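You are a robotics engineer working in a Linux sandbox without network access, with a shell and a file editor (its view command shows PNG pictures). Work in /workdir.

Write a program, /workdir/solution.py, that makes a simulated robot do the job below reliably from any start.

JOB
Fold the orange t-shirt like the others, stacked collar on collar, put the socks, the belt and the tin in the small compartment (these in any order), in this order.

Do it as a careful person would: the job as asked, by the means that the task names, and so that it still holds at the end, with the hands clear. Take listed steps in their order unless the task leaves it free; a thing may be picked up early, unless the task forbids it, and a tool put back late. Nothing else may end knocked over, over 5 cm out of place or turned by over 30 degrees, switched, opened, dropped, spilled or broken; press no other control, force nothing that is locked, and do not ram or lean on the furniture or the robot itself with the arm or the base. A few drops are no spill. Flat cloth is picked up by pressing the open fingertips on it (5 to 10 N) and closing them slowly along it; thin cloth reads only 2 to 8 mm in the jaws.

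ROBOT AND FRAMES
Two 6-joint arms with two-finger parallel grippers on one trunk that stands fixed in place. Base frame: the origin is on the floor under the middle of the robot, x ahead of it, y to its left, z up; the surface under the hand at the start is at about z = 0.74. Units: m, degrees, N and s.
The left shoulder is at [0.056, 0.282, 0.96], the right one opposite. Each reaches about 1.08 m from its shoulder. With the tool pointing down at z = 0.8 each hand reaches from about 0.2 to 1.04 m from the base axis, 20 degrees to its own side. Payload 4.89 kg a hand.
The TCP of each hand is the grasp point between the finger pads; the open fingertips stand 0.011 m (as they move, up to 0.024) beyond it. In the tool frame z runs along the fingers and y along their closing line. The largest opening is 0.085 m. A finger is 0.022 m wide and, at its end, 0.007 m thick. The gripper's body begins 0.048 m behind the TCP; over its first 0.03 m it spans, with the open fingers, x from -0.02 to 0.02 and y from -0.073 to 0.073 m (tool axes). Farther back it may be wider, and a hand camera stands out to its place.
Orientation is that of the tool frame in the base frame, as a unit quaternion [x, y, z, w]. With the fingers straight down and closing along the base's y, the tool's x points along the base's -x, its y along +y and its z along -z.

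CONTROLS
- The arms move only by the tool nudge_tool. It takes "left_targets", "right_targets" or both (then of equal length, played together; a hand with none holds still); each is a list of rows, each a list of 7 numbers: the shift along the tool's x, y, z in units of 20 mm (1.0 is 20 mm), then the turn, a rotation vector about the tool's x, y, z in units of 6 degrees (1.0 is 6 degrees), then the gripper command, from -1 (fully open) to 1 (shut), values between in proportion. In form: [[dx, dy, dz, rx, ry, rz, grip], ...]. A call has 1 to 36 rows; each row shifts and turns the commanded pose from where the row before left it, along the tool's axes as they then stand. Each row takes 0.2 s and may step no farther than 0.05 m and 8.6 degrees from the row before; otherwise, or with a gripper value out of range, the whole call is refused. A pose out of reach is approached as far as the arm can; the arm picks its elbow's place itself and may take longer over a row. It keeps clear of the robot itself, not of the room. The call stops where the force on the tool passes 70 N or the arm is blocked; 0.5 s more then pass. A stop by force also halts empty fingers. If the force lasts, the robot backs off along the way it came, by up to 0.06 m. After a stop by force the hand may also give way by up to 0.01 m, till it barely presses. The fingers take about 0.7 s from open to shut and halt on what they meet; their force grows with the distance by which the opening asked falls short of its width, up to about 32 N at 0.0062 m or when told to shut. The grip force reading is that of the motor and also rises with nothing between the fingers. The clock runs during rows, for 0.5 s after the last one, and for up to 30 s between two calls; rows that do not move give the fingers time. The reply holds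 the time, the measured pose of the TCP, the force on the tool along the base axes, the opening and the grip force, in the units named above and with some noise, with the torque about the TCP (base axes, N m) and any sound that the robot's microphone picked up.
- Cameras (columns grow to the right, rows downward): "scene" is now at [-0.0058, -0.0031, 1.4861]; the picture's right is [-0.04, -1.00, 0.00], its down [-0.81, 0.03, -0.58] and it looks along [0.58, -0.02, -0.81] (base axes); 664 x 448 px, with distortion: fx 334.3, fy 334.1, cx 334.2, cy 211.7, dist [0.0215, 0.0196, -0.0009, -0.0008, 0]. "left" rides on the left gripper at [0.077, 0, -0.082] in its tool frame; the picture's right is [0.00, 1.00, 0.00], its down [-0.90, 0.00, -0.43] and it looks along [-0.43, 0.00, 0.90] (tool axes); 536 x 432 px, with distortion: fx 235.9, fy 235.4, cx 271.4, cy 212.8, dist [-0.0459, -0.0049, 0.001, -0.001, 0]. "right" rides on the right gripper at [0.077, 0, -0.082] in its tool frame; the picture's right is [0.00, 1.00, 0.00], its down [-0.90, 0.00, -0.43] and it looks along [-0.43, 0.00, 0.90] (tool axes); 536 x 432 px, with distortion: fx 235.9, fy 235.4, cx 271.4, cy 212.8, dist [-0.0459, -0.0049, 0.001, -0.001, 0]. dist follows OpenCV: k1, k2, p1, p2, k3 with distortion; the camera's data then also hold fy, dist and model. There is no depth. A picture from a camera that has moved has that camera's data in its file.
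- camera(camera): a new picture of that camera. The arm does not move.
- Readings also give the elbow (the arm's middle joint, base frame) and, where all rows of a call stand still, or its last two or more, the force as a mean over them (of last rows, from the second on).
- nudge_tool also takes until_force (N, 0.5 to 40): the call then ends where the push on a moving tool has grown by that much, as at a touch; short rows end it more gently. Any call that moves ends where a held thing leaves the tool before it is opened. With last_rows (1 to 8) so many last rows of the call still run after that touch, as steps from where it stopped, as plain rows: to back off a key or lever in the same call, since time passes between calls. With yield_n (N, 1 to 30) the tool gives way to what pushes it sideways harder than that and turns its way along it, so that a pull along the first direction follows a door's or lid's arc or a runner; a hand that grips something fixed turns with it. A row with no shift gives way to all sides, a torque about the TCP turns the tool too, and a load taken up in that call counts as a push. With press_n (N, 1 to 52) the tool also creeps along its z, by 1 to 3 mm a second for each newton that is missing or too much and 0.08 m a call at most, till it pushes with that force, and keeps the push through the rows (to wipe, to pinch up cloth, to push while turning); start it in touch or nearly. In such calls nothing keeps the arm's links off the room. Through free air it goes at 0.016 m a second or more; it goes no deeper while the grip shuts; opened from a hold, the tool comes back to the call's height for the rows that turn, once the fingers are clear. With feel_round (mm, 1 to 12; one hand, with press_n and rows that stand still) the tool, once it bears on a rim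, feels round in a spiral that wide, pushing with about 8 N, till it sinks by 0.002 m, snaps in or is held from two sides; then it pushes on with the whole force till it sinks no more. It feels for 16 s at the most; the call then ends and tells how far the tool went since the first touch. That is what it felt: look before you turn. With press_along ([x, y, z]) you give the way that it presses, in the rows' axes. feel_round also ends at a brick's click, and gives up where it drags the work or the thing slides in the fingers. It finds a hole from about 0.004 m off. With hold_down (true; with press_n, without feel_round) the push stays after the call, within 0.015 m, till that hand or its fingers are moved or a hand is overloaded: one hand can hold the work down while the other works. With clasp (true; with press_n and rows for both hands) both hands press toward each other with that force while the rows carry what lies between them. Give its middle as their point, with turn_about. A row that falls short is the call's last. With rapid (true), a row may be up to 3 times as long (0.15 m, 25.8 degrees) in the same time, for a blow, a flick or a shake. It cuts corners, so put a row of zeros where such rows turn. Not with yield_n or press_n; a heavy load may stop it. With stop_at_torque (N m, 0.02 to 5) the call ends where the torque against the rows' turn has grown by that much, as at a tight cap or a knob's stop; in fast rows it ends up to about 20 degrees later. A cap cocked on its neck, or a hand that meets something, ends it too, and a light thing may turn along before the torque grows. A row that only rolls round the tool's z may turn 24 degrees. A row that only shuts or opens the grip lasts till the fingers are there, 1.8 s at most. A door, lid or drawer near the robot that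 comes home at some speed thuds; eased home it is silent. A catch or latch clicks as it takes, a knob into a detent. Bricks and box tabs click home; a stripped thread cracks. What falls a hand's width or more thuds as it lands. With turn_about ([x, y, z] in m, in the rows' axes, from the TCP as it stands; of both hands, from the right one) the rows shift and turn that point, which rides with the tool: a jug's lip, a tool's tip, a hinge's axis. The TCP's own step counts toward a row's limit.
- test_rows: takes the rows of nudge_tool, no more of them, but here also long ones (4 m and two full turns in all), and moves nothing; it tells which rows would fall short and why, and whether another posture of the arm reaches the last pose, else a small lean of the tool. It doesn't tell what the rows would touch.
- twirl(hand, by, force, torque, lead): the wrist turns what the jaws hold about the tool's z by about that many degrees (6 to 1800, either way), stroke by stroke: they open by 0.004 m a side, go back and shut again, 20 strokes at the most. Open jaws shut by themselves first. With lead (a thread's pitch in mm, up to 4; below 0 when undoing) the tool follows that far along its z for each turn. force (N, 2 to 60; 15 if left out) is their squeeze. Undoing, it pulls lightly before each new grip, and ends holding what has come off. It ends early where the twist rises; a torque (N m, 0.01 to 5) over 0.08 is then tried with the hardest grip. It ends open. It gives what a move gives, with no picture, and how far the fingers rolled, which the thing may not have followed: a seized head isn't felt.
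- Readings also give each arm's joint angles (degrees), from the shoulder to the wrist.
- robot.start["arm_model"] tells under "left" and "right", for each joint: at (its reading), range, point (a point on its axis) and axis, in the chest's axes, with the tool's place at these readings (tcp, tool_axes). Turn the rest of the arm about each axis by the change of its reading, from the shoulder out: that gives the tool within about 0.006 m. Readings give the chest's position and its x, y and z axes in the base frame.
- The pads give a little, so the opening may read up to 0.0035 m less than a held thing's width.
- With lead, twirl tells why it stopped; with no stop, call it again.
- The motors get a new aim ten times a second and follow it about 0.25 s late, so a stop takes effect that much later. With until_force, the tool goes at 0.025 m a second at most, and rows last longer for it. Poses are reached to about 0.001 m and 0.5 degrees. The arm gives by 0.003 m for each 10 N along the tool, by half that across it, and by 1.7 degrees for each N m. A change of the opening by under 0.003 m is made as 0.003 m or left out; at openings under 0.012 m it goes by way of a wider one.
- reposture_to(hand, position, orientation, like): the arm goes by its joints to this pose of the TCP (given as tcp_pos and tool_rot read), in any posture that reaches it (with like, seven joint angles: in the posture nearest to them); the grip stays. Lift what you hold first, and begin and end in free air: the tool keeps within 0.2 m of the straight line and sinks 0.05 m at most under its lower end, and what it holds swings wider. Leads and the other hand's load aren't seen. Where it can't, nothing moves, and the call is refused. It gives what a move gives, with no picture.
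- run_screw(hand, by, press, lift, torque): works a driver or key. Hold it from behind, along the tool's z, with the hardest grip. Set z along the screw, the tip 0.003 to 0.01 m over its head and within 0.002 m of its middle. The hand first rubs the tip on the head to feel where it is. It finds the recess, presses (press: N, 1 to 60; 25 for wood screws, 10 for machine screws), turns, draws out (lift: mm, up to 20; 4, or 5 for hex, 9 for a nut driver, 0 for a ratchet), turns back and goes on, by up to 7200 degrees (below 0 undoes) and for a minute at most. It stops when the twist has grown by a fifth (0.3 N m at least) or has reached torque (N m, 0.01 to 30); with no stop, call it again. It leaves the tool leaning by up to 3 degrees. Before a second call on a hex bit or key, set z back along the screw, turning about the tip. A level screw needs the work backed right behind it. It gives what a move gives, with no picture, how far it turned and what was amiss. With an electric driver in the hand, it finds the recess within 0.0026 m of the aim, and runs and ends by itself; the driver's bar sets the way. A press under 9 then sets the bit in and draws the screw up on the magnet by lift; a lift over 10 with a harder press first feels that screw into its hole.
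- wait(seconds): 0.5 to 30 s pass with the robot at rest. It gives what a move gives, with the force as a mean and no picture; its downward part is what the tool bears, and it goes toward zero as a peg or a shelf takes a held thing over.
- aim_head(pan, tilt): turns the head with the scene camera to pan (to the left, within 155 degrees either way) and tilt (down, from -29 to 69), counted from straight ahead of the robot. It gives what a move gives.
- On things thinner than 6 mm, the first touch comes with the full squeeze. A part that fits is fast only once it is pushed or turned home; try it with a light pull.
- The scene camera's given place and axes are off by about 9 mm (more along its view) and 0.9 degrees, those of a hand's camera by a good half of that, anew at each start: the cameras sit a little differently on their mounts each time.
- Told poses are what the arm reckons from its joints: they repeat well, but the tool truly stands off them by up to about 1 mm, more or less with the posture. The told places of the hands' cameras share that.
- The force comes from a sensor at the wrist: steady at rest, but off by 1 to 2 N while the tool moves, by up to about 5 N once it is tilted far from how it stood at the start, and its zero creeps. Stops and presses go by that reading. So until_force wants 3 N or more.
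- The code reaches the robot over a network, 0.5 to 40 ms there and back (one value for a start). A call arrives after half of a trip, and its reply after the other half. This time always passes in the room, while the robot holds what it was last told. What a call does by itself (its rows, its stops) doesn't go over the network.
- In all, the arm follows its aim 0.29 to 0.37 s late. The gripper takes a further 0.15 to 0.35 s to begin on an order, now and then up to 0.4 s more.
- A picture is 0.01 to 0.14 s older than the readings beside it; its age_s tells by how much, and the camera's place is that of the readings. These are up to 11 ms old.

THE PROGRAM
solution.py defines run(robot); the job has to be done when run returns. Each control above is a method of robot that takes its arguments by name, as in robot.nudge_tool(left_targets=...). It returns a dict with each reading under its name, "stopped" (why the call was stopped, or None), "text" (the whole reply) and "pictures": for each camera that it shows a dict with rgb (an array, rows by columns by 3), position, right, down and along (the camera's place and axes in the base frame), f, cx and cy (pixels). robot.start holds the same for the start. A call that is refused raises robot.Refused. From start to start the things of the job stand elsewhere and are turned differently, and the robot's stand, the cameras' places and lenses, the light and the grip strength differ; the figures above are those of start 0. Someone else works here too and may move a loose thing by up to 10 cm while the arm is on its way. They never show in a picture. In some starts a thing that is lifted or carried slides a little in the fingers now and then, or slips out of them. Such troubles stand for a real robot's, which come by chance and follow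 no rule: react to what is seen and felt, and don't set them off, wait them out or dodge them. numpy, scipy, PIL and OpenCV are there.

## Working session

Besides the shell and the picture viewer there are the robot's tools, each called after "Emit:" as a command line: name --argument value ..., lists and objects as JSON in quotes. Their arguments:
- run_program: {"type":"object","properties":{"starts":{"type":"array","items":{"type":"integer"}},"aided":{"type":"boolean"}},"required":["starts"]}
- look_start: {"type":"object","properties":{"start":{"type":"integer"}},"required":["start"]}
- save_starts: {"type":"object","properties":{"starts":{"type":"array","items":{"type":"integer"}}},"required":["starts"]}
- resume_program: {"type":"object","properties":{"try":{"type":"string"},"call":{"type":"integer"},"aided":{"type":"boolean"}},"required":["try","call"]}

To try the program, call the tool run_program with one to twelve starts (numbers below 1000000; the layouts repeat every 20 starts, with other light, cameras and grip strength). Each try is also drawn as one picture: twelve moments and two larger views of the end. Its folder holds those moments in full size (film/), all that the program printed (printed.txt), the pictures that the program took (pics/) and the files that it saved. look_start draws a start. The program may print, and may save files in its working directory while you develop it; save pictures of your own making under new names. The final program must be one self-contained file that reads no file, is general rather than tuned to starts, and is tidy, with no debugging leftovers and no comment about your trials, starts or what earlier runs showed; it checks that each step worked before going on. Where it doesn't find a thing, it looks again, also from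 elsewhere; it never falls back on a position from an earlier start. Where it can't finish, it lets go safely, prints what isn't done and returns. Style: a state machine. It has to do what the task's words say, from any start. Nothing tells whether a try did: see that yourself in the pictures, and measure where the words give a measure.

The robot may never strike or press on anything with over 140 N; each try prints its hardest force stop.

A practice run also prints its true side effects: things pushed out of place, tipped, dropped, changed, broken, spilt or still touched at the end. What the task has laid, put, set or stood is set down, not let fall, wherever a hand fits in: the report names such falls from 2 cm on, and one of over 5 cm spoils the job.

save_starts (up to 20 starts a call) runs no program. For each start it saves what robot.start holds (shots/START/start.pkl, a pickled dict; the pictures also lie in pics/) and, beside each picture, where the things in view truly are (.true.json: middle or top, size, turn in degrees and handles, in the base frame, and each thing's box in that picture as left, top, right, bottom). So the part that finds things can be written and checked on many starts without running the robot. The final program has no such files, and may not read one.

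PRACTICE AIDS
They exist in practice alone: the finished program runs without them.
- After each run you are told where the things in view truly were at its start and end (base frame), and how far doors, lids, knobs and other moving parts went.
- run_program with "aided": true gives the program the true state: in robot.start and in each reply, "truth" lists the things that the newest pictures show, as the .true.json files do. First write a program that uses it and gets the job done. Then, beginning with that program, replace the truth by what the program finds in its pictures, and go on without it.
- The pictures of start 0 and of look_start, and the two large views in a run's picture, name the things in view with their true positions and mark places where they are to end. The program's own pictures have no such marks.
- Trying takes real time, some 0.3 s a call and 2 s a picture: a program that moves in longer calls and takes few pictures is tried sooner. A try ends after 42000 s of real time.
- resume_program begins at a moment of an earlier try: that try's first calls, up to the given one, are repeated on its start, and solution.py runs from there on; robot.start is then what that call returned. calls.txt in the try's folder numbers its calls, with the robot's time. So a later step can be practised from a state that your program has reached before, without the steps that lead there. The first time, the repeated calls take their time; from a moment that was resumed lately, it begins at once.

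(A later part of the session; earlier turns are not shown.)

```bash
cd /workdir/dev; cat eye.py things.py
```

```text
# ---------------------------------------------------------------- cameras

class Grid:
    """A level raster in the base frame: rows run along the heading, columns to its left."""

    def __init__(self, centre, reach, cell, yaw=0.0):
        self.cell, self.axes, self.centre = cell, turned(yaw), np.array(centre[:2], float)
        self.middle = np.round(np.array(reach) / cell)
        self.u, self.v = (np.arange(-m, m + 1) * cell for m in self.middle)
        self.xy = self.centre + np.stack(np.meshgrid(self.u, self.v, indexing="ij"), -1) @ self.axes.T
        self.shape = self.xy.shape[:2]

    def world(self, cells):
        return self.centre + (np.asarray(cells) - self.middle) * self.cell @ self.axes.T

    def cells(self, xy):
        return (np.asarray(xy) - self.centre) @ self.axes / self.cell + self.middle

    def read(self, image, xy):
        return ndimage.map_coordinates(image, np.moveaxis(self.cells(xy), -1, 0), order=1, mode="nearest")


class Camera:
    """What is learnt about a hand's camera: how it sits on its mount, and how it renders the table."""

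    def __init__(self):
        self.mount = np.zeros(6)
        self.white = np.ones(3)


class View:
    """A picture of a hand's camera, taken with the fingers open."""
    FINGERS = np.array([(0, 298), (88, 288), (158, 236), (209, 236), (207, 300), (197, 346), (345, 346),
                        (333, 300), (331, 236), (384, 236), (452, 288), (536, 298), (536, 432), (0, 432)])

    def __init__(self, picture, camera):
        self.camera = camera
        self.rgb = np.asarray(picture["rgb"], np.float32)
        self.told = np.array(picture["position"]), np.array([picture[k] for k in ("right", "down", "along")])
        self.lens = np.array([[picture["f"], 0, picture["cx"]], [0, picture.get("fy", picture["f"]), picture["cy"]],
                              [0, 0, 1.0]])
        self.dist = np.array(picture.get("dist", np.zeros(5)), float)
        self.open = np.ones(self.rgb.shape[:2], np.uint8)
        cv2.fillPoly(self.open, [self.FINGERS], 0)

    def placed(self):
        place, axes = self.told
        mount = self.camera.mount
        return place + mount[:3] @ axes, Rotation.from_rotvec(mount[3:]).as_matrix() @ axes

    def pixels(self, xy, z):
        place, axes = self.placed()
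        c = (xy - place[:2]) @ axes[:, :2].T + (z - place[2]) * axes[:, 2]
        depth = np.maximum(c[..., 2], 1e-3)
        x, y = c[..., 0] / depth, c[..., 1] / depth
        r2 = np.minimum(x * x + y * y, 3.0)
        k1, k2, p1, p2, k3 = self.dist
        gain = 1 + r2 * (k1 + r2 * (k2 + r2 * k3))
        bent = np.stack([x * gain + 2 * p1 * x * y + p2 * (r2 + 2 * x * x),
                         y * gain + p1 * (r2 + 2 * y * y) + 2 * p2 * x * y], -1)
        bent[r2 >= 3.0] = -9.0
        return (bent * self.lens.diagonal()[:2] + self.lens[:2, 2]).astype(np.float32)

    def rays(self, pixels):
        flat = cv2.undistortPoints(np.asarray(pixels, float).reshape(-1, 1, 2), self.lens, self.dist)[:, 0]
        return np.c_[flat, np.ones(len(flat))]

    def meet(self, rays, z):
        place, axes = self.placed()
        ways = rays @ axes
        return place[:2] + ways[:, :2] * (z - place[2]) / ways[:, 2:]

    def plan(self, grid, z):
        """The picture laid on a level grid, balanced so that the table is grey, and where it is valid."""
        uv = self.pixels(grid.xy, z)
        image = cv2.remap(self.rgb, uv[..., 0], uv[..., 1], cv2.INTER_LINEAR, borderMode=cv2.BORDER_REPLICATE)
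        valid = cv2.remap(self.open, uv[..., 0], uv[..., 1], cv2.INTER_NEAREST) > 0
        return image / self.camera.white.astype(np.float32), valid

    def slant(self, xy, z=TABLE):
        place = self.placed()[0]
        return norm(xy - place[:2]) / (place[2] - z)


def tint(image, blur=0.0):
    """Red and blue against green, as logarithms: both are 0 on the table."""
    if blur:
        image = cv2.GaussianBlur(image, (0, 0), blur)
    logs = np.log(image + 6.0)
    return logs[..., 0] - logs[..., 1], logs[..., 2] - logs[..., 1]


def disc(radius):
    return cv2.getStructuringElement(cv2.MORPH_ELLIPSE, (2 * radius + 1,) * 2)


def opened(mask, radius):
    return cv2.morphologyEx(mask.astype(np.uint8), cv2.MORPH_OPEN, disc(radius)) > 0


def closed(mask, radius):
    return cv2.morphologyEx(mask.astype(np.uint8), cv2.MORPH_CLOSE, disc(radius)) > 0


def grown(mask, radius):
    return cv2.dilate(mask.astype(np.uint8), disc(radius)) > 0


def largest(mask):
    labels, count = ndimage.label(mask)
    return labels == 1 + np.argmax(np.bincount(labels.ravel())[1:]) if count else mask


def outline(grid, mask):
    """The border of a mask's largest patch, anticlockwise in the base frame."""
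    rings = cv2.findContours(mask.astype(np.uint8), cv2.RETR_EXTERNAL, cv2.CHAIN_APPROX_NONE)[0]
    ring = grid.world(max(rings, key=cv2.contourArea)[:, 0, ::-1])
    return ring if cv2.contourArea(np.float32(ring), True) > 0 else ring[::-1]


def is_table(image, blur=1.2):
    red, blue = tint(image, blur)
    return (np.abs(red) < 0.05) & (np.abs(blue) < 0.075) & (image[..., 1] > 40)


def is_orange(image):
    red, blue = tint(image)
    return (red > 0.28) & (blue < -0.1) & (red - blue > 0.55) & (image[..., 0] > 45)


def balance(views):
    """Takes the commonest pale colour in front of the robot as the table's, for each camera."""
    grid = Grid((0.62, 0.05), (0.27, 0.45), 0.005)
    for camera in {v.camera for v in views}:
        camera.white = np.ones(3)
        plans = [v.plan(grid, TABLE) for v in views if v.camera is camera]
        seen = np.concatenate([cv2.blur(im, (3, 3))[valid] for im, valid in plans])
        seen = seen[(seen[:, 1] > 70) & (seen.max(1) < 250)]
        tints = np.log(seen[:, [0, 2]] + 1) - np.log(seen[:, 1:2] + 1)
        counts, *edges = np.histogram2d(*tints.T, bins=60, range=[(-0.45, 0.45)] * 2)
        peak = np.unravel_index(np.argmax(ndimage.gaussian_filter(counts, 1.2)), counts.shape)
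        close = norm(tints - [e[k] + 0.0075 for e, k in zip(edges, peak)]) < 0.04
        red, blue = np.exp(np.median(tints[close], 0))
        camera.white = np.array([red, 1.0, blue])


def table_matches(views, search):
    """Pairs of rays to the same marks on the table, from two views each."""
    grid, half = Grid((0.62, 0.08), (0.42, 0.66), 0.002), 11
    plans = []
    for view in views:
        image, valid = view.plan(grid, TABLE)
        grey = np.log(image.sum(-1) + 20)
        bare = closed(is_table(image), 3) & valid & (view.slant(grid.xy) < 1.25)
        plans.append((cv2.GaussianBlur(grey, (0, 0), 0.9) - cv2.GaussianBlur(grey, (0, 0), 3.0),
                      ndimage.minimum_filter(bare, 2 * half + 9, mode="constant")))
    found = []
    for i, (first, room) in enumerate(plans):
        for j in range(i + 1, len(plans)):
            second = np.pad(plans[j][0], search)
            marks = cv2.goodFeaturesToTrack(first, 40, 0.02, 14, mask=np.uint8(room & plans[j][1]), blockSize=7)
            pairs = []
            for c, r in [] if marks is None else np.int32(marks[:, 0]):
                fit = cv2.matchTemplate(second[r - half:r + half + 1 + 2 * search, c - half:c + half + 1 + 2 * search],
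                                        first[r - half:r + half + 1, c - half:c + half + 1], cv2.TM_CCOEFF_NORMED)
                a, b = np.unravel_index(np.argmax(fit), fit.shape)
                if fit[a, b] > 0.6 and 0 < min(a, b) and max(a, b) < 2 * search:
                    fine = [(p[2] - p[0]) / (2 * (2 * p[1] - p[0] - p[2]) + 1e-9)
                            for p in (fit[a - 1:a + 2, b], fit[a, b - 1:b + 2])]
                    pairs.append([(r, c), (r + a - search + fine[0], c + b - search + fine[1])])
            if pairs:
                spots = grid.world(np.array(pairs))
                found.append([(v, v.rays(v.pixels(spots[:, k], TABLE))) for k, v in enumerate((views[i], views[j]))])
    return found


def calibrate(views):
    """Fits the cameras' mounts so that the marks on the table coincide in all views. Returns the misfit (m)."""
    cameras = list({v.camera: None for v in views})
    spread = np.tile([0.004, 0.004, 0.007, 0.007, 0.007, 0.007], len(cameras))

    def misfit(mounts, matches):
        for camera, mount in zip(cameras, (mounts * spread).reshape(-1, 6)):
            camera.mount = mount
        gaps = [(a.meet(p, TABLE) - b.meet(q, TABLE)).ravel() / 0.001 for (a, p), (b, q) in matches]
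        return np.concatenate(gaps + [0.7 * mounts])

    mounts, left = np.zeros(len(spread)), np.inf
    for search, loss in ((12, "soft_l1"), (4, "cauchy")):
        matches = table_matches(views, search)
        if sum(len(m[0][1]) for m in matches) < 20:
            break
        mounts = least_squares(misfit, mounts, loss=loss, args=(matches,), max_nfev=25).x
        left = 0.001 * np.median(np.abs(misfit(mounts, matches)))
    return left


# ---------------------------------------------------------------- the table and what stands on it

def mosaic(views, grid, z):
    """Each cell as the view most nearly above it shows it, and where any view does."""
    plans = [v.plan(grid, z) for v in views]
    slants = np.array([np.where(valid, v.slant(grid.xy, z), np.inf) for v, (_, valid) in zip(views, plans)])
    image = np.take_along_axis(np.array([im for im, _ in plans]), slants.argmin(0)[None, ..., None], 0)[0]
    return image, np.isfinite(slants.min(0))


def level_of(views, grid, region, levels):
    """The height at which the views agree best on a region."""
    def agreement(z):
        marks = []
        for view in views:
            image, valid = view.plan(grid, z)
            logs = np.log(image + 10)
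            marks.append((cv2.GaussianBlur(logs, (0, 0), 1.0) - cv2.GaussianBlur(logs, (0, 0), 3.0), valid & region))
        pairs = [(a[p & q].ravel(), b[p & q].ravel()) for i, (a, p) in enumerate(marks) for b, q in marks[:i]]
        return sum(a @ b for a, b in pairs) / (sum(np.sqrt((a @ a) * (b @ b)) for a, b in pairs) + 1e-9)
    return float(levels[np.argmax(ndimage.gaussian_filter1d([agreement(z) for z in levels], 1.0, mode="nearest"))])


def crossing(places, values, level):
    """Where values first fall through a level, or None."""
    k = np.flatnonzero((values[:-1] >= level) & (values[1:] < level))
    return np.interp(level, values[[k[0] + 1, k[0]]], places[[k[0] + 1, k[0]]]) if len(k) else None


def is_yellow(image):
    red, blue = tint(image, 0.7)
    return (blue < -0.16) & (red > -0.08) & (red < -0.62 * blue) & (image[..., 0] > 70)


def is_pink(image):
    red, blue = tint(image, 0.7)
    return (red > 0.24) & (blue > 0.12) & (image[..., 0] > 50)


def is_blue(image):
    red, blue = tint(image, 0.7)
    return (blue > 0.36) & (red < 0.05) & (image[..., 2] > 35)


def is_teal(image):
    red, blue = tint(image, 0.7)
    return (red < -0.26) & (blue > -0.15) & (blue < 0.32) & (image[..., 1] > 35)


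class Pile:
    """The top shirt of the pile: centre, heading of its collar, length, width and height."""
    ROUNDING = 0.008        # how far its rounded edges and its highest crease stand beyond what is seen

    def __init__(self, views, centre):
        grid = Grid(centre, (0.17, 0.17), 0.002)
        level = level_of(views, grid, norm(grid.xy - centre) < 0.085, TABLE + np.arange(0.01, 0.1, 0.002))
        near = norm(grid.xy - centre) < 0.135
        image, valid = min(views, key=lambda v: v.slant(centre) + 9 * (1 - v.plan(grid, level)[1][near].mean())).plan(grid, level)
        cloth = largest(opened(is_teal(image) & valid, 1))
        hull = cv2.convexHull(np.float32(grid.xy[cloth]))[:, 0]
        inside = cv2.fillPoly(np.zeros(grid.shape, np.uint8), [np.int32(grid.cells(hull)[:, ::-1])], 1) > 0
        sun = grid.xy[largest(is_yellow(image) & inside)].mean(0)
        yaw = nearest(cv2.minAreaRect(hull)[2], heading(grid.xy[inside].mean(0) - sun), 90)
        u, v = ((grid.xy[inside] - centre) @ turned(yaw)).T
        bands = [np.abs(u - u.mean() - k) < 0.004 for k in np.linspace(-0.07, 0.07, 15)]
        slope, middle = np.polyfit([u[b].mean() for b in bands], [v[b].mean() for b in bands], 1)
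        along = (u.min() + u.max()) / 2
        self.centre = centre + turned(yaw) @ [along, middle + slope * along]
        self.yaw = nearest(yaw + np.degrees(np.arctan(slope)), 0)
        self.length, self.width = np.array([np.ptp(u), np.ptp(v - slope * u)]) + grid.cell + self.ROUNDING
        self.top = level + self.ROUNDING

    @staticmethod
    def find(views):
        """Roughly where the pile is, or None."""
        grid = Grid((0.62, 0.05), (0.45, 0.75), 0.005)
        image, seen = mosaic(views, grid, TABLE + 0.04)
        cloth = ndimage.binary_fill_holes(closed(largest(opened(is_teal(image) & seen, 2)), 8))
        return grid.xy[cloth].mean(0) if 0.02 < cloth.sum() * grid.cell ** 2 < 0.08 else None


class Box:
    """The box round the pile: the middle of its far rim, its heading, its size and its small compartment's depth."""
    FAINT = 0.15            # rims of less contrast than this are not the box's

    def __init__(self, views, pile):
        self.pile = pile
        grid = Grid(pile.centre + unit(pile.yaw) * (pile.length / 2 + 0.046), (0.065, 0.14), 0.002, pile.yaw)
        self.rim = level_of(views, grid, np.ones(grid.shape, bool), TABLE + np.arange(0.016, 0.08, 0.002))
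        self.contrast, self.far, self.yaw, self.width, self.depth = self.fit(
            views, grid.centre + unit(pile.yaw) * 0.05, pile.yaw,
            pile.width + np.arange(0.012, 0.09, 0.001), np.arange(0.055, 0.11, 0.001))
        self.length = (self.far - pile.centre) @ unit(self.yaw) + pile.length / 2 + 0.021

    def track(self, views):
        """Finds the box again; if it has been moved, the pile goes with it. Returns whether it was seen."""
        size = np.array([self.width]), np.array([self.depth])
        fit = self.fit(views, self.far, self.yaw, *size)
        if fit[0] < self.FAINT:
            shifts = Grid((0, 0), (0.1, 0.1), 0.05).xy.reshape(-1, 2)
            fit = max((self.fit(views, self.far + shift, self.yaw, *size) for shift in shifts), key=lambda f: f[0])
        self.contrast, far, yaw = fit[:3]
        if self.contrast >= self.FAINT and (norm(far - self.far) > 0.004 or abs(yaw - self.yaw) > 1.5):
            self.pile.centre = far + turned(yaw) @ self.local(self.pile.centre)
            self.pile.yaw += yaw - self.yaw
            self.far, self.yaw = far, yaw
        return self.contrast >= self.FAINT

    def fit(self, views, far, yaw, widths, depths):
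        """The rims are thin bright lines that all views show in the same place."""
        grid = Grid(far - unit(yaw) * 0.05, (0.11, 0.19), 0.0015, yaw)
        lines, count = np.zeros(grid.shape), np.zeros(grid.shape)
        for view in views:
            image, valid = view.plan(grid, self.rim)
            grey = np.log(image[..., 0] + 20)
            lines += valid * np.clip(cv2.GaussianBlur(grey, (0, 0), 1.0) - cv2.GaussianBlur(grey, (0, 0), 3.0), -0.1, 0.1)
            count += valid
        lines /= np.maximum(count, 1)
        moves, fits = np.arange(-0.03, 0.03, 0.001)[:, None], []
        us, vs = np.arange(-0.15, 0.05, 0.001), np.arange(-0.18, 0.18, 0.001)
        for angle in yaw + np.arange(-7, 7.1, 0.5):
            axes = turned(angle)
            along, across = (grid.read(lines, far + np.stack(np.broadcast_arrays(*uv), -1) @ axes.T).mean(1) for uv in (
                (us[:, None], np.linspace(-0.09, 0.09, 30)), (np.linspace(-0.11, -0.01, 20), vs[:, None])))
            ends = np.interp(moves, us, along) + np.interp(moves - depths, us, along)
            sides = np.interp(moves + widths / 2, vs, across) + np.interp(moves - widths / 2, vs, across)
            (u, deep), (v, wide) = (np.unravel_index(np.argmax(x), x.shape) for x in (ends, sides))
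            fits.append((ends.max() + sides.max(), far + axes @ [moves[u, 0], moves[v, 0]], angle, widths[wide], depths[deep]))
        return max(fits, key=lambda f: f[0])

    def local(self, xy):
        return (xy - self.far) @ turned(self.yaw)

    def covers(self, xy, extra=0.0):
        u, v = np.moveaxis(self.local(xy), -1, 0)
        return (u < extra) & (u > -self.length - extra) & (np.abs(v) < self.width / 2 + extra)

    def slot(self, across):
        """A place on the middle line of the small compartment."""
        return self.far + turned(self.yaw) @ [-self.depth / 2, across]

    def holds(self, xy):
        """Whether places are within the small compartment."""
        u, v = np.moveaxis(self.local(xy), -1, 0)
        return (u < 0) & (u > -self.depth) & (np.abs(v) < self.width / 2)

    def free_slot(self, items):
        """The middle of the longest stretch of the small compartment that these items leave free."""
        taken = sorted(tuple(self.local(item.centre)[1] + np.array([-0.5, 0.5]) * item.length) for item in items)
        ends = np.r_[-self.width / 2, np.ravel(taken), self.width / 2].reshape(-1, 2)
        return self.slot(ends[np.argmax(np.diff(ends))].mean())


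class Room:
    """The table's free surface and the heights of the things on it."""
    LEVELS = np.array([0.0, 0.035, 0.07, 0.1])

    def __init__(self, views):
        self.grid = grid = Grid((0.62, 0.08), (0.55, 0.85), 0.005)
        self.empty = []
        for level in self.LEVELS:
            plans = [v.plan(grid, TABLE + level) for v in views]
            self.empty.append(np.any([is_table(im, 0.6) & valid for im, valid in plans], 0))
        bare = largest(opened(closed(self.empty[0], 1), 3))
        corners = cv2.boxPoints(cv2.minAreaRect(np.float32(np.argwhere(bare)[:, ::-1])))
        self.table = cv2.fillPoly(np.zeros(grid.shape, np.uint8), [np.int32(np.round(corners))], 1) > 0
        self.gaps = []
        self.edge = self.distance(~self.table)

    def distance(self, mask):
        """Signed distance (m) from a mask."""
        if not mask.any():
            return np.ones(mask.shape)
        return (ndimage.distance_transform_edt(~mask) - ndimage.distance_transform_edt(mask)) * self.grid.cell

    def furnish(self, shirt, box):
        grid = self.grid
        boxed = box.covers(grid.xy, 0.003)
        rest = (self.edge > 0.02) & ~closed(self.empty[0], 1) & ~box.covers(grid.xy, 0.012)
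        rest = opened(rest & ~grown(shirt.covers(grid.xy), 5), 3)
        solid = [grown(rest, 3) & ~closed(empty, 1) for empty in self.empty[1:]]
        layers = [rest | boxed, opened(solid[0], 2) | boxed] + [opened(s, 4) for s in solid[1:]]
        self.gaps = [self.distance(layer) for layer in layers]

    def hides(self, view, xy, z):
        """Where things may stand between a view and points at a height."""
        eye = view.placed()[0]
        hidden = np.zeros(xy.shape[:-1], bool)
        for gap, level in zip(self.gaps, TABLE + self.LEVELS):
            if level > z:
                hidden |= self.grid.read(gap, xy + (eye[:2] - xy) * (level - z) / (eye[2] - z)) < 0.02
        return hidden

    def room_for_cloth(self, xy):
        """Least distance of points (last but one axis) from the things and from the table's edge."""
        cells = np.clip(np.int32(self.grid.cells(xy) + 0.5), 0, np.array(self.grid.shape) - 1)
        return np.minimum(self.gaps[0], self.edge + 0.005)[cells[..., 0], cells[..., 1]].min(-1)

    def room_for_hand(self, hand, poses):
        """Least distance of a hand from the things, over its poses."""
        centres, radii = ARMS[hand].balls(poses)
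        centres, radii = centres[:, -HAND_BALLS:], radii[-HAND_BALLS:]
        return min((np.hypot(np.maximum(self.grid.read(gap, centres[..., :2]), 0),
                             np.maximum(centres[..., 2] - TABLE - level - 0.008, 0)) - radii).min()
                   for gap, level in zip(self.gaps, self.LEVELS))


ITEMS = {"socks": is_pink, "belt": is_blue, "tin": is_yellow}


class Item:
    """A small thing as seen from above: centre, the heading of its length, length and width."""
    HEIGHT = 0.02

    def __init__(self, points):
        hull = cv2.convexHull(np.float32(points))[:, 0]
        self.yaw = heading(np.linalg.eigh(np.cov(points.T))[1][:, 1])
        local = hull @ turned(self.yaw)
        self.centre = turned(self.yaw) @ (local.min(0) + local.max(0)) / 2
        self.length, self.width = np.ptp(local, axis=0)

    @staticmethod
    def find(name, views, grid, allowed):
        """The thing of that name within the allowed cells of a grid, or None."""
        image, seen = mosaic(views, grid, TABLE + Item.HEIGHT)
        mask = ITEMS[name](image) & seen & allowed
        labels, count = ndimage.label(closed(opened(mask, 1), round(0.008 / grid.cell)))
        patches = sorted((grid.xy[labels == k] for k in range(1, count + 1)), key=len, reverse=True)
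        for points in patches:
            if len(points) * grid.cell ** 2 > 0.0004:
                item = Item(points)
                if item.length < 0.1:
                    return item
        return None
```

```bash
cd /workdir/dev; cat cloth.py dev.py var.py mk.sh mkd.sh seq.sh t22.py t26.py t18.py
```

```text
# ---------------------------------------------------------------- the shirt

class Shirt:
    """The orange shirt as it lies: its outline, and the sun of its print where that shows."""
    HEAP = 0.045            # it covers less of the table than this (m2) when it lies in a heap

    def __init__(self, views, centre, room, allowed, z=TABLE + 0.003, reach=0.42):
        self.grid = grid = Grid(centre, (reach, reach), 0.002)
        self.z = z
        plans = [v.plan(grid, z) for v in views]
        self.image, seen = mosaic(views, grid, z)
        seen &= allowed(grid.xy)
        core = largest(opened(is_orange(self.image) & seen, 2))
        self.found = core.sum() * grid.cell ** 2 > 0.008
        if not self.found:
            return
        whole, known = seen.copy(), np.zeros(grid.shape, bool)
        for view, (image, valid) in zip(views, plans):
            red, blue = tint(image, 0.6)
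            if (core & valid).sum() > 300 and (level := np.median((red - blue)[core & valid])) > 0.5:
                hidden = room.hides(view, grid.xy, z)
                cloth = (red - blue > 0.38 * level) & (~hidden | grown(is_orange(image), 2)) | ~valid
                whole &= ndimage.binary_fill_holes(closed(cloth | hidden, 1) & seen)
                known |= ndimage.binary_fill_holes(closed(cloth, 1) & seen) & valid
        cloth = opened(whole & known, 2)
        sun = grid.xy[largest(opened(is_yellow(self.image) & largest(closed(cloth, 18)), 1))]
        self.sun = sun.mean(0) if len(sun) * grid.cell ** 2 > 0.0004 else None
        self.mask = ndimage.binary_fill_holes(largest(cloth if self.sun is None else cloth | self.print_in(cloth)))
        self.found = self.mask.sum() > core.sum() / 2
        if not self.found:
            return
        self.cut = (grown(self.mask, 2) & ~np.any([valid for _, valid in plans], 0)).any()
        self.area = self.mask.sum() * grid.cell ** 2
        self.centre = grid.xy[self.mask].mean(0)
        ring = outline(grid, self.mask)
        walk = np.r_[0, np.cumsum(norm(np.diff(ring, axis=0)))]
        ring = np.stack([np.interp(np.arange(0, walk[-1], 0.002), walk, c) for c in ring.T], 1)
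        self.ring = ndimage.gaussian_filter1d(ring, 1.0, axis=0, mode="wrap")

    def print_in(self, cloth):
        """The gap in the cloth beside the sun: the print's pale band, which a fold may bring to the edge."""
        away = norm(self.grid.xy - self.sun)
        hull = np.zeros(self.grid.shape, np.uint8)
        cv2.fillConvexPoly(hull, cv2.convexHull(np.argwhere(cloth & (away < 0.135))[:, ::-1]), 1)
        gaps, _ = ndimage.label(opened((hull > 0) & ~cloth, 2))
        return grown(np.isin(gaps, gaps[(gaps > 0) & (away < 0.045)]), 2) & (hull > 0)

    @staticmethod
    def find(views, allowed):
        """Roughly where the shirt is, or None."""
        grid = Grid((0.62, 0.05), (0.45, 0.75), 0.005)
        image, seen = mosaic(views, grid, TABLE + 0.01)
        cloth = largest(opened(is_orange(image) & seen & allowed(grid.xy), 1))
        return grid.xy[cloth].mean(0) if cloth.sum() * grid.cell ** 2 > 0.008 else None

    def covers(self, xy):
        return self.grid.read(np.float32(self.mask), xy) > 0.5

    def still_at(self, view, xy):
        """The share of the cloth round a place that a new view shows where it was."""
        grid = Grid(xy, (0.05, 0.05), 0.004)
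        image, valid = view.plan(grid, self.z)
        now, before = is_orange(image) & valid, self.covers(grid.xy) & valid
        return (now & before).sum() / max((now | before).sum(), 1)

    def corners(self, span, least):
        """Indices of the outline's convex corners, and the turn (degrees) at each point of it."""
        ahead, behind = np.roll(self.ring, -span, 0) - self.ring, self.ring - np.roll(self.ring, span, 0)
        turn = np.degrees(np.arctan2(behind[:, 0] * ahead[:, 1] - behind[:, 1] * ahead[:, 0], (ahead * behind).sum(1)))
        return np.flatnonzero((turn == ndimage.maximum_filter1d(turn, span + 1, mode="wrap")) & (turn > least)), turn

    def stretch(self, start, stop):
        return self.ring[np.arange(start, stop) % len(self.ring)]

    def hem(self):
        """The hem's two corners, the left one first as seen from the hem toward the collar, or None."""
        picks = self.corners(20, 42)[0] if self.area > self.HEAP else []
        best, least = None, 1.0
        for i, j in ((i, j) for i in picks for j in picks if 0.23 < norm(self.ring[j] - self.ring[i]) < 0.345):
            a, b = self.tip(i), self.tip(j)
            axes = turned(heading(b - a))
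            edge = (self.stretch(i + 10, i + (j - i) % len(self.ring) - 10) - a) @ axes
            first, second = (self.stretch(i - 70, i - 10) - a) @ axes, (self.stretch(j + 10, j + 70) - b) @ axes
            cost = np.abs(edge[:, 1]).mean() / 0.04 + abs(norm(b - a) - 0.31) / 0.2
            cost += (np.abs(first[:, 0]).mean() + np.abs(second[:, 0]).mean()) / 0.08
            if self.sun is not None:
                across, up = (self.sun - (a + b) / 2) @ axes
                cost += abs(across) / 0.2 + max(0.0, 0.22 - up) / 0.06
            if cost < least:
                best, least = np.array([a, b]), cost
        return best

    def tip(self, k):
        """A corner as the meeting of the edges beside it, as far as that lies near the cloth."""
        sides = self.stretch(k - 40, k - 12), self.stretch(k + 13, k + 41)
        normals = np.array([np.linalg.eigh(np.cov(s.T))[1][:, 0] for s in sides])
        if abs(np.linalg.det(normals)) < 0.6:
            return self.ring[k]
        beyond = np.linalg.solve(normals, [n @ s.mean(0) for n, s in zip(normals, sides)]) - self.ring[k]
        return self.ring[k] + beyond * min(1.0, 0.011 / max(norm(beyond), 1e-6))

    def ends(self, tried):
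        """Pairs of sharp corners to lift it by, the best first; each corner with the way it points.

        Of a heap they are those farthest apart, else the ends of one edge; a pair that has been tried comes last."""
        picks, turn = self.corners(10, 35)
        sharp = np.minimum(turn, 75) + np.minimum(self.corners(20, 35)[1], 80)
        ways = {k: self.ring[k] - (self.stretch(k - 14, k - 13)[0] + self.stretch(k + 14, k + 15)[0]) / 2 for k in picks}

        def merit(pair):
            ends, steps = self.ring[pair], abs(pair[1] - pair[0])
            apart, edge = norm(ends[1] - ends[0]), 0.002 * min(steps, len(self.ring) - steps)
            old = sum(any(norm(end - place) < 0.08 for place in tried) for end in ends)
            if self.area < self.HEAP:
                return apart + 0.0004 * np.minimum(turn[pair], 75).sum() - (old == 2)
            return min(apart, 0.27, 0.65 - apart) - 0.3 * (edge - apart) + 0.0012 * sharp[pair].sum() - (0, 0.03, 1)[old]
        pairs = sorted(([i, j] for i in picks for j in picks if i < j), key=merit, reverse=True)
        return [[(self.ring[k], ways[k] / norm(ways[k])) for k in pair] for pair in pairs]

    def reach(self, start, way):
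        """How far the cloth extends from a point within it."""
        steps = np.arange(0, 0.5, 0.001)
        inside = self.grid.read(ndimage.gaussian_filter(np.float32(self.mask), 1.0), start + steps[:, None] * way)
        return crossing(steps, inside, 0.5) or 0.0

    def extents(self, origin, yaw, side, stations):
        """How far the cloth extends to one side of a line, at stations along it."""
        return np.array([self.reach(origin + u * unit(yaw), side * unit(yaw + 90)) for u in stations])

    def neck(self, yaw):
        """The middle of the top edge, found by the symmetry of the collar and the shoulders."""
        sun, axes = self.sun, turned(yaw)
        u, v = ((self.ring - sun) @ axes).T
        lanes = np.arange(-0.11, 0.1101, 0.002)
        top = np.array([u[np.abs(v - lane) < 0.002].max(initial=0.0) for lane in lanes])
        offsets = np.arange(-0.07, 0.0701, 0.002)
        costs = []
        for shift in np.arange(-0.03, 0.0301, 0.001):
            odd = np.interp(shift + offsets, lanes, top) - np.interp(shift - offsets, lanes, top)
            slope = odd @ offsets / (offsets @ offsets)
            costs.append((np.mean((odd - slope * offsets) ** 2) + (0.1 * shift) ** 2, shift))
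        shift = min(costs)[1]
        return sun + axes @ [top[np.abs(lanes - shift) < 0.012].mean(), shift]


def straight(stations, values):
    """A line through values that pays no heed to a few strays: its coefficients, slope first."""
    return least_squares(lambda c: np.polyval(c, stations) - values, [0.0, np.median(values)],
                         loss="soft_l1", f_scale=0.002).x


class Spine:
    """The middle line of the shirt, face up, and its sides' distances from it."""

    def __init__(self, shirt, origin, yaw):
        self.shirt, self.origin, self.yaw = shirt, origin, yaw
        self.top, self.bottom = shirt.reach(origin, unit(yaw)), -shirt.reach(origin, -unit(yaw))
        self.length = self.top - self.bottom
        self.stations = np.linspace(self.bottom + 0.03, self.top - 0.035, 24)
        self.extents = {side: shirt.extents(origin, yaw, side, self.stations) for side in (1, -1)}
        self.edges = {side: straight(self.stations, self.extents[side]) for side in (1, -1)}

    @staticmethod
    def through(shirt, tail, origin):
        return Spine(shirt, origin, heading(origin - tail))

    def place(self, along, across=0.0):
        return self.origin + turned(self.yaw) @ [along, across]

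    def edge(self, side, along):
        return np.polyval(self.edges[side], along)

    def middle(self, along):
        """The place halfway between the two sides."""
        return self.place(along, (self.edge(1, along) - self.edge(-1, along)) / 2)

    def bulge(self, side):
        """How far anything sticks out of a side's straight edge."""
        return (self.extents[side] - self.edge(side, self.stations)).max()

    def fold_ends(self, side):
        """Where to pinch for a side fold: at the shoulder, and at the hem."""
        shoulder, hem = self.place(self.top - 0.024, side * FOLD_LINE[0]), self.place(self.bottom, side * FOLD_LINE[1])
        middle, way = (shoulder + hem) / 2, (shoulder - hem) / norm(shoulder - hem)
        ahead = min(norm(shoulder - middle), self.shirt.reach(middle, way) - 0.016)
        return middle + way * ahead, middle - way * (self.shirt.reach(middle, -way) - HEM_INSET[0])


def shows_print(view, left, right):
    """How much (m2) of the shirt that hangs between two points shows a colour other than its own."""
    across, drop = np.meshgrid(np.linspace(-0.05, 1.05, 140), np.linspace(-0.06, 0.24, 100))
    points = left + across[..., None] * (right - left)
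    uv = view.pixels(points[..., :2], points[..., 2:] - drop[..., None])
    red, blue = tint(cv2.remap(view.rgb, uv[..., 0], uv[..., 1], cv2.INTER_LINEAR), 0.8)
    warmth = (red - blue) / max(np.percentile(red - blue, 75), 0.3)
    return ((warmth < 0.35) & ndimage.binary_fill_holes(closed(warmth > 0.55, 2))).mean() * 1.1 * norm(right - left) * 0.3


# ================================================================ dev only: logging and variants
import os, time, traceback
START = int(os.getcwd().split("start")[-1])
REAL_CAP = 6600
_LOG = open("log.txt", "a"); _T0 = time.time(); _N = [0]
np.set_printoptions(precision=3, suppress=True, linewidth=250)
def say(*a): print(*a, file=_LOG, flush=True)
_call = Body.call
def _logged(s, control, **kw):
    r = _call(s, control, **kw); _N[0] += 1
    if control == "camera":
        say(f"[{_N[0]:3d}] camera {kw['camera']}")
        for t in r.get("truth") or []:
            if t["name"] in ("orange t-shirt", "socks", "belt", "tin", "gift box"):
                k = {a: b for a, b in t.items() if a in ("centre", "corners", "top_z", "own_corners", "lies_open", "neck", "yaw", "tilt")}
                if _last.get(t["name"]) != k: say("   TRUTH", t["name"], k)
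                _last[t["name"]] = k
    else:
        n = len(kw.get("left_targets") or kw.get("right_targets") or [])
        st = s.stance()
        say(f"[{_N[0]:3d}] t={s.reading['time_s']:.1f} real={time.time()-_T0:.0f} n={n} {[k for k in kw if 'targets' not in k]} stop={r.get('stopped')} m={margin(stepped([st, st]), s.room):.3f}",
            *[f"| {h[0]} {st[h][:3]} {np.round(st[h][3:6])} F{np.round(s.force(h),1)} w={s.width(h)*1000:.1f}" for h in HANDS])
    return r
_last = {}
Body.call = _logged
def _wrap(owner, name, show):
    f = owner[name] if isinstance(owner, dict) else getattr(owner, name)
    def g(*a, **k):
        t = time.process_time(); r = f(*a, **k)
        try: say(f"  > {name} ({time.process_time()-t:.1f}s):", show(r, *a))
        except Exception as e: say("  >", name, "?", repr(e))
        return r
    if isinstance(owner, dict): owner[name] = g
    else: setattr(owner, name, g)
def _state(name):
    f = getattr(Job, name)
    def g(s):
        if time.time() - _T0 > REAL_CAP: say("== STATE timeout"); return State.STUCK
        say("== STATE", name)
        try: return f(s)
        except Trouble as e: say("!! TROUBLE", e); raise
        except Exception: say("!! CRASH", traceback.format_exc()); raise
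    setattr(Job, name, g)
for _s in RULES: _state(_s.name.lower())
def _spine(p):
    return p and f"origin {p.origin} yaw {p.yaw:.1f} top {p.top:.3f} len {p.length:.3f} L {p.extents[1][::3]} R {p.extents[-1][::3]} max {p.extents[1].max():.3f} {p.extents[-1].max():.3f} bulge {p.bulge(1):.3f} {p.bulge(-1):.3f}"
def _assess(r, s):
    c = s.shirt.hem()
    return f"{r} area {s.shirt.area:.3f} cut {s.shirt.cut} sun {s.shirt.sun} off {s.sun_offset:.3f} hem {None if c is None else (c.ravel(), round(float(norm(c[1]-c[0])),3), round(heading(c[1]-c[0])+90))} {_spine(s.spine)}"
def _misfit(s):
    rim = (s.shirt.ring - s.pile.centre) @ turned(s.pile.yaw); size = np.array([s.pile.length, s.pile.width])
    return np.ravel([rim.min(0) + size / 2, rim.max(0) - size / 2, np.ptp(rim, axis=0) - size])
G = globals()
_wrap(Job, "assess", _assess)
_wrap(Job, "check_side", lambda r, s: f"{r} {_spine(s.spine)}")
_wrap(Job, "check_stack", lambda r, s: f"{r} misfit(min,max,size) {_misfit(s)}")
_wrap(Job, "survey", lambda r, s: f"pile {s.pile.centre} {s.pile.yaw:.1f} {s.pile.length:.3f} {s.pile.width:.3f} {s.pile.top:.3f} box {s.box.far} {s.box.yaw:.1f} {s.box.width:.3f} {s.box.depth:.3f} {s.box.contrast:.2f}")
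_wrap(Job, "find_items", lambda r, *a: {n: f"{i.centre} {i.length:.3f}x{i.width:.3f} {i.yaw:.0f}" for n, i in r.items()})
_wrap(Box, "track", lambda r, s, v: f"{r} {s.contrast:.2f} {s.far} {s.yaw:.1f}")
_wrap(Shirt, "still_at", lambda r, *a: round(r, 2))
_wrap(G, "shows_print", lambda r, *a: round(r, 4))
_wrap(G, "calibrate", lambda r, *a: round(r, 4))
_wrap(G, "best_place", lambda r, room, shape, yaws, cost: f"{r} room {room.room_for_cloth(r[0] + shape @ turned(r[1]).T):.3f} cost {cost(*r):.3f}")
_finish = Job.finish
def _side_views(s):
    say("== STATE finish")
    try:
        p = s.pile
        s.body.look({"left": pose(p.centre - 0.13 * unit(p.yaw + 90), 0.865, p.yaw + 90, unit(p.yaw + 90) * 25), "right": pose((0.5, -0.45), 1.06, 0, gap=FULL)}, ["left"])
    except Exception as e: say("side view failed", repr(e))
    _finish(s)
Job.finish = _side_views

_carry = Body.carry
def _hang_pictures(s, path, *a, **k):
    _carry(s, path, *a, **k)
    import inspect as _i
    if _i.stack()[1].function == "stack":
        for c in ("left", "right", "scene"): s.view(c)
Body.carry = _hang_pictures
def _once(owner, name, nth, f):
    g = getattr(owner, name); n = [0]
    def h(*a, **k):
        n[0] += 1
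        return f(g, *a, **k) if n[0] == nth else g(*a, **k)
    setattr(owner, name, h)
def _bad_pair(seed):
    def f(g, s, tried):
        P = [p for p in g(s, tried)[3:] if 0.13 < norm(p[0][0] - p[1][0]) < 0.19]
        np.random.default_rng(seed).shuffle(P); return P
    _once(Shirt, "ends", 1, f)
def _force(name, nth, state):
    _once(Job, name, nth, lambda g, s: (g(s), state)[1])
def _slack(amount):
    g = side_fold
    def f(shoulder, hem, side, far, drag):
        grips, up, down = g(shoulder, hem, side, far, drag); w = unit(heading(shoulder - hem))
        def loosen(st, k): return {h: moved(q, 0, -w * k * amount / 2 * (1 if h == far else -1)) for h, q in st.items()}
        return grips, [loosen(st, 1) for st in up], [loosen(down[0], 1), loosen(down[1], 0.7)] + down[2:]
    G["side_fold"] = f
def _quick():
    def stack(self):
        body, spine, pile = self.body, self.spine, self.pile
        say("== STATE stack")
        self.find_box()
        upper = (spine.length + OVERLAP) / 2
        along = spine.top - upper
        grips = half_grips(self.room, spine.middle(along), spine.yaw, spine.edge(1, along) + spine.edge(-1, along))
        lay = half_lay(pile, bearings(grips)[2] + 0.006, upper)
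        raised = reachable(lifted(grips, lay[0]["left"][2] - TABLE, 0.0))
        self.take(grips, 0.005, 0.004)
        body.set_down([raised] + swing(raised, lay[0]) + lay, 0.048)
        return State.CHECK_STACK
    Job.stack = stack
_V = {21: lambda: _bad_pair(1), 22: lambda: _bad_pair(2), 29: lambda: _bad_pair(3), 24: lambda: _force("check_side", 1, State.OPEN),
      26: lambda: _force("check_stack", 1, State.UNSTACK), 32: lambda: _force("check_stack", 1, State.UNSTACK),
      23: lambda: _slack(0.02), 37: lambda: _slack(0.035), 38: _quick, 39: _quick}
if START in _V: _V[START]()
REAL_CAP = 8000
say("variant", START in _V)
#!/bin/bash
cat "$@" > /workdir/solution.py && python3 -m py_compile /workdir/solution.py && date
#!/bin/bash
cd /workdir/dev; ./mk.sh arm.py eye.py things.py cloth.py body.py moves.py job.py dev.py var.py
#!/bin/bash
r=$1; shift
for s in "$@"; do echo -n "$s: "; grep "== STATE\|!!" /workdir/runs/${r}_start$s/log.txt | sed 's/== STATE //; s/!! TROUBLE /!/; s/check_side/cs/; s/fold_side/FOLD/; s/inspect/i/; s/check_items/ci/' | cut -c1-24 | tr '\n' ' '; echo; done
from lib import *
import pickle
m=module('arm','eye','things','cloth')
D=pickle.load(open('/workdir/dev/surveys.pkl','rb'))
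def load(k):
    W=[]
    for f,mo,wh in D[k]:
        c=m.Camera(); c.mount,c.white=mo,wh; W.append(m.View(pic(f),c))
    return W
if __name__=='__main__':
  ims=[]
  for k in D:
    W=load(k); T=truth(int(k[1])); t=T['folded t-shirt']; place=m.Pile.find(W[:8]); p=m.Pile(W,place); yaw=m.nearest(t['yaw']+90,0,180)
    e=(p.centre-t['centre'][:2])@m.turned(yaw)
    print(k,e,f"{p.yaw-yaw:.1f} L{p.length:.3f} W{p.width:.3f} top{p.top:.3f}")
    if k[1] in sys.argv[1:]:
        g=m.Grid(t['centre'],(0.17,0.17),0.0012,yaw); im,_=W[-1].plan(g,p.top-0.008); mk=m.is_teal(im)
        im=np.uint8(np.clip(im*1.3,0,255)); cv2.drawContours(im,cv2.findContours(np.uint8(mk),cv2.RETR_LIST,cv2.CHAIN_APPROX_NONE)[0],-1,(255,0,0)); ims.append(label(up(im),k[1]))
  if ims: sheet(ims,4,'/tmp/a.png')
from t22 import *
for k in D:
    if k[0] not in sys.argv[1].split(',') : continue
    W=load(k); c=m.Pile.find(W[:8]); g=m.Grid(c,(0.17,0.17),0.002); region=m.norm(g.xy-c)<0.085; levels=m.TABLE+np.arange(0.01,0.1,0.004)
    def agreement(z):
        marks=[]
        for view in W:
            image,valid=view.plan(g,z); logs=np.log(image+10)
            marks.append((cv2.GaussianBlur(logs,(0,0),1.0)-cv2.GaussianBlur(logs,(0,0),3.0),valid&region))
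        pairs=[(a[p&q].ravel(),b[p&q].ravel()) for i,(a,p) in enumerate(marks) for b,q in marks[:i]]
        return sum(a@b for a,b in pairs)/(sum(np.sqrt((a@a)*(b@b)) for a,b in pairs)+1e-9)
    print(k,np.int32(100*np.array([agreement(z) for z in levels])), np.round(W[0].camera.mount*1000,1), np.round(W[1].camera.mount*1000,1))
from v3 import *
def rebuild(run,s):
    S=setup(run,s); W=S[0]['views']; place=m.Pile.find(W[:8]); pile=m.Pile(W,place); room=m.Room(W); box=m.Box(W,pile)
    on=lambda xy:(room.grid.read(room.edge,xy)>-0.02)&~box.covers(xy)
    sh=m.Shirt(W,m.Shirt.find(W,on),room,on); room.furnish(sh,box); return S,pile,room,box,on
if __name__=='__main__':
  ims=[]
  for s in sys.argv[2:]:
    S,pile,room,box,on=rebuild(sys.argv[1],s); last=None; out=[]
    for i,st in enumerate(S):
        last=st['truth'] or last
        if st['name']=='inspect' and st['views']:
            sh=m.Shirt(st['views'],last['centre'],room,on); c=sh.hem(); own=np.array(last['own_corners'])[:2,:2]
            err=None if c is None else round(float(min(m.norm(c-own).max(),m.norm(c[::-1]-own).max())),3)
            out.append(f"{i}:a{sh.area:.3f} c{sh.cost:.2f} e{err}")
            if (s,i) in (('90',4),('98',2),('98',12),('89',4),('98',6)):
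                im=np.uint8(np.clip(sh.image,0,255)); cv2.polylines(im,[np.int32(sh.grid.cells(sh.ring)[:,::-1])],True,(0,0,255)); ims.append(label(up(im),f'{s}:{i}'))
    print(s,*out,sep=' | ')
  if ims: sheet(ims,3,'/tmp/a.png')
```

```bash
cd /workdir/dev; ./seq.sh 014 22 26 29 32 24; for s in 22 26 29 32; do echo "--- $s"; grep -B3 -m2 "fell short" ../runs/014_start$s/log.txt | cut -c1-260; done
```

```text
22: survey open !an arm fell short i open i spread i FOLD cs FOLD cs stack check_stack ci fetch ci fetch ci fetch ci finish 
26: survey open i spread i FOLD cs FOLD cs stack check_stack unstack i open i open !an arm fell short i open !an arm fell short i open !an arm fell short i open !an arm fell short i open i spread !an arm fell short i !an arm fell short i !an arm fell short i !an arm fell short i !an arm fell short i !an arm fell short i !an arm fell short i !an arm fell short i !an arm fell short i !an arm fell short i !an arm fell short i !an arm fell short i !an arm fell short i !an arm fell short i !an arm fell short i !an arm fell short i !an arm fell short i !an arm fell short i !an arm fell short i !an arm fell short i !an arm fell short i !an arm fell short finish 
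29: survey open i open i spread !an arm fell short i spread !an arm fell short i spread !an arm fell short i spread i spread i FOLD cs FOLD cs FOLD cs open i open i spread i spread !the hands cannot get at i spread !the hands cannot get at i spread !the hands cannot get at i spread !the hands cannot get at i spread !the hands cannot get at i spread !the hands cannot get at i finish 
32: survey open i spread i FOLD cs FOLD cs stack check_stack unstack i open i open i spread !an arm fell short i open i spread !the hands cannot get at i spread timeout finish 
24: survey open i spread i spread i FOLD cs open i open i spread i spread i spread i FOLD cs FOLD cs FOLD timeout finish 
--- 22
  > shows_print (0.0s): 0.0
[ 23] t=38.6 real=1368 n=16 [] stop=None m=-0.014 | l [0.495 0.122 1.068] [90.  0.  0.] F[ 1.3 -0.3 -0.3] w=2.8 | r [0.668 0.119 1.065] [90. -0. -1.] F[-2.  -0.5 -0.3] w=4.0
[ 24] t=40.5 real=1531 n=10 [] stop=None m=-0.003 | l [ 0.489 -0.018  0.903] [90.  0.  0.] F[ 4.  -0.3 -0.8] w=2.8 | r [ 0.672 -0.046  0.877] [90.  0.  0.] F[-3.8 -0.2  0.9] w=4.0
!! TROUBLE an arm fell short
--- 26
  > still_at (0.0s): 0.86
  > still_at (0.0s): 0.9
[105] t=190.6 real=5301 n=5 [] stop=None m=0.028 | l [0.452 0.124 0.764] [-24.   0.  -0.] F[ 0.3 -0.2 -0.1] w=34.5 | r [0.205 0.101 0.789] [-93.  -0.   0.] F[ 0.  -0.3 -0.2] w=33.6
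!! TROUBLE an arm fell short
--
  > still_at (0.0s): 0.86
  > still_at (0.0s): 0.89
[114] t=206.5 real=5392 n=5 [] stop=None m=0.029 | l [0.452 0.123 0.765] [-25.  -0.   0.] F[ 0.  -0.4  0.2] w=34.5 | r [0.208 0.103 0.788] [-93.   0.   0.] F[0.  0.2 0.1] w=34.5
!! TROUBLE an arm fell short
--- 29
  > still_at (0.0s): 0.83
  > still_at (0.0s): 0.85
[ 46] t=79.6 real=2341 n=5 [] stop=None m=0.002 | l [0.266 0.137 0.762] [-102.    0.    0.] F[-0.5 -0.8  0. ] w=35.6 | r [ 0.217 -0.097  0.783] [78. -0.  0.] F[ 0.1 -0.2 -0.1] w=36.4
!! TROUBLE an arm fell short
--
  > still_at (0.0s): 0.91
  > still_at (0.0s): 0.91
[ 55] t=91.3 real=2411 n=5 [] stop=None m=0.033 | l [0.258 0.106 0.761] [-103.   -0.    0.] F[-0.6 -0.8 -0.6] w=36.4 | r [ 0.22  -0.065  0.775] [77. -0. -0.] F[-0.2 -0.9 -0.1] w=35.6
!! TROUBLE an arm fell short
--- 32
[125] t=241.2 real=6423 n=5 [] stop=None m=0.012 | l [0.902 0.228 0.746] [-0. -0. -0.] F[-0.4  0.5  0.2] w=35.5 | r [0.682 0.228 0.747] [ 0. -0.  0.] F[-1.3 -0.5  4.4] w=35.5
[126] t=247.5 real=6654 n=4 ['press_n'] stop=None m=0.014 | l [0.903 0.227 0.743] [ 0.  0. -0.] F[-1.  -1.   6.5] w=3.5 | r [0.682 0.227 0.748] [ 0. -0. -0.] F[-1.2 -1.6  7.7] w=5.8
[127] t=250.0 real=6719 n=28 [] stop=None m=0.006 | l [0.902 0.164 0.891] [ 0.  7. -5.] F[-0.4  0.1 -0.7] w=3.5 | r [0.68  0.148 0.922] [ 0.  4. -6.] F[ 0.6 -0.3 -0.2] w=4.8
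!! TROUBLE an arm fell short
```

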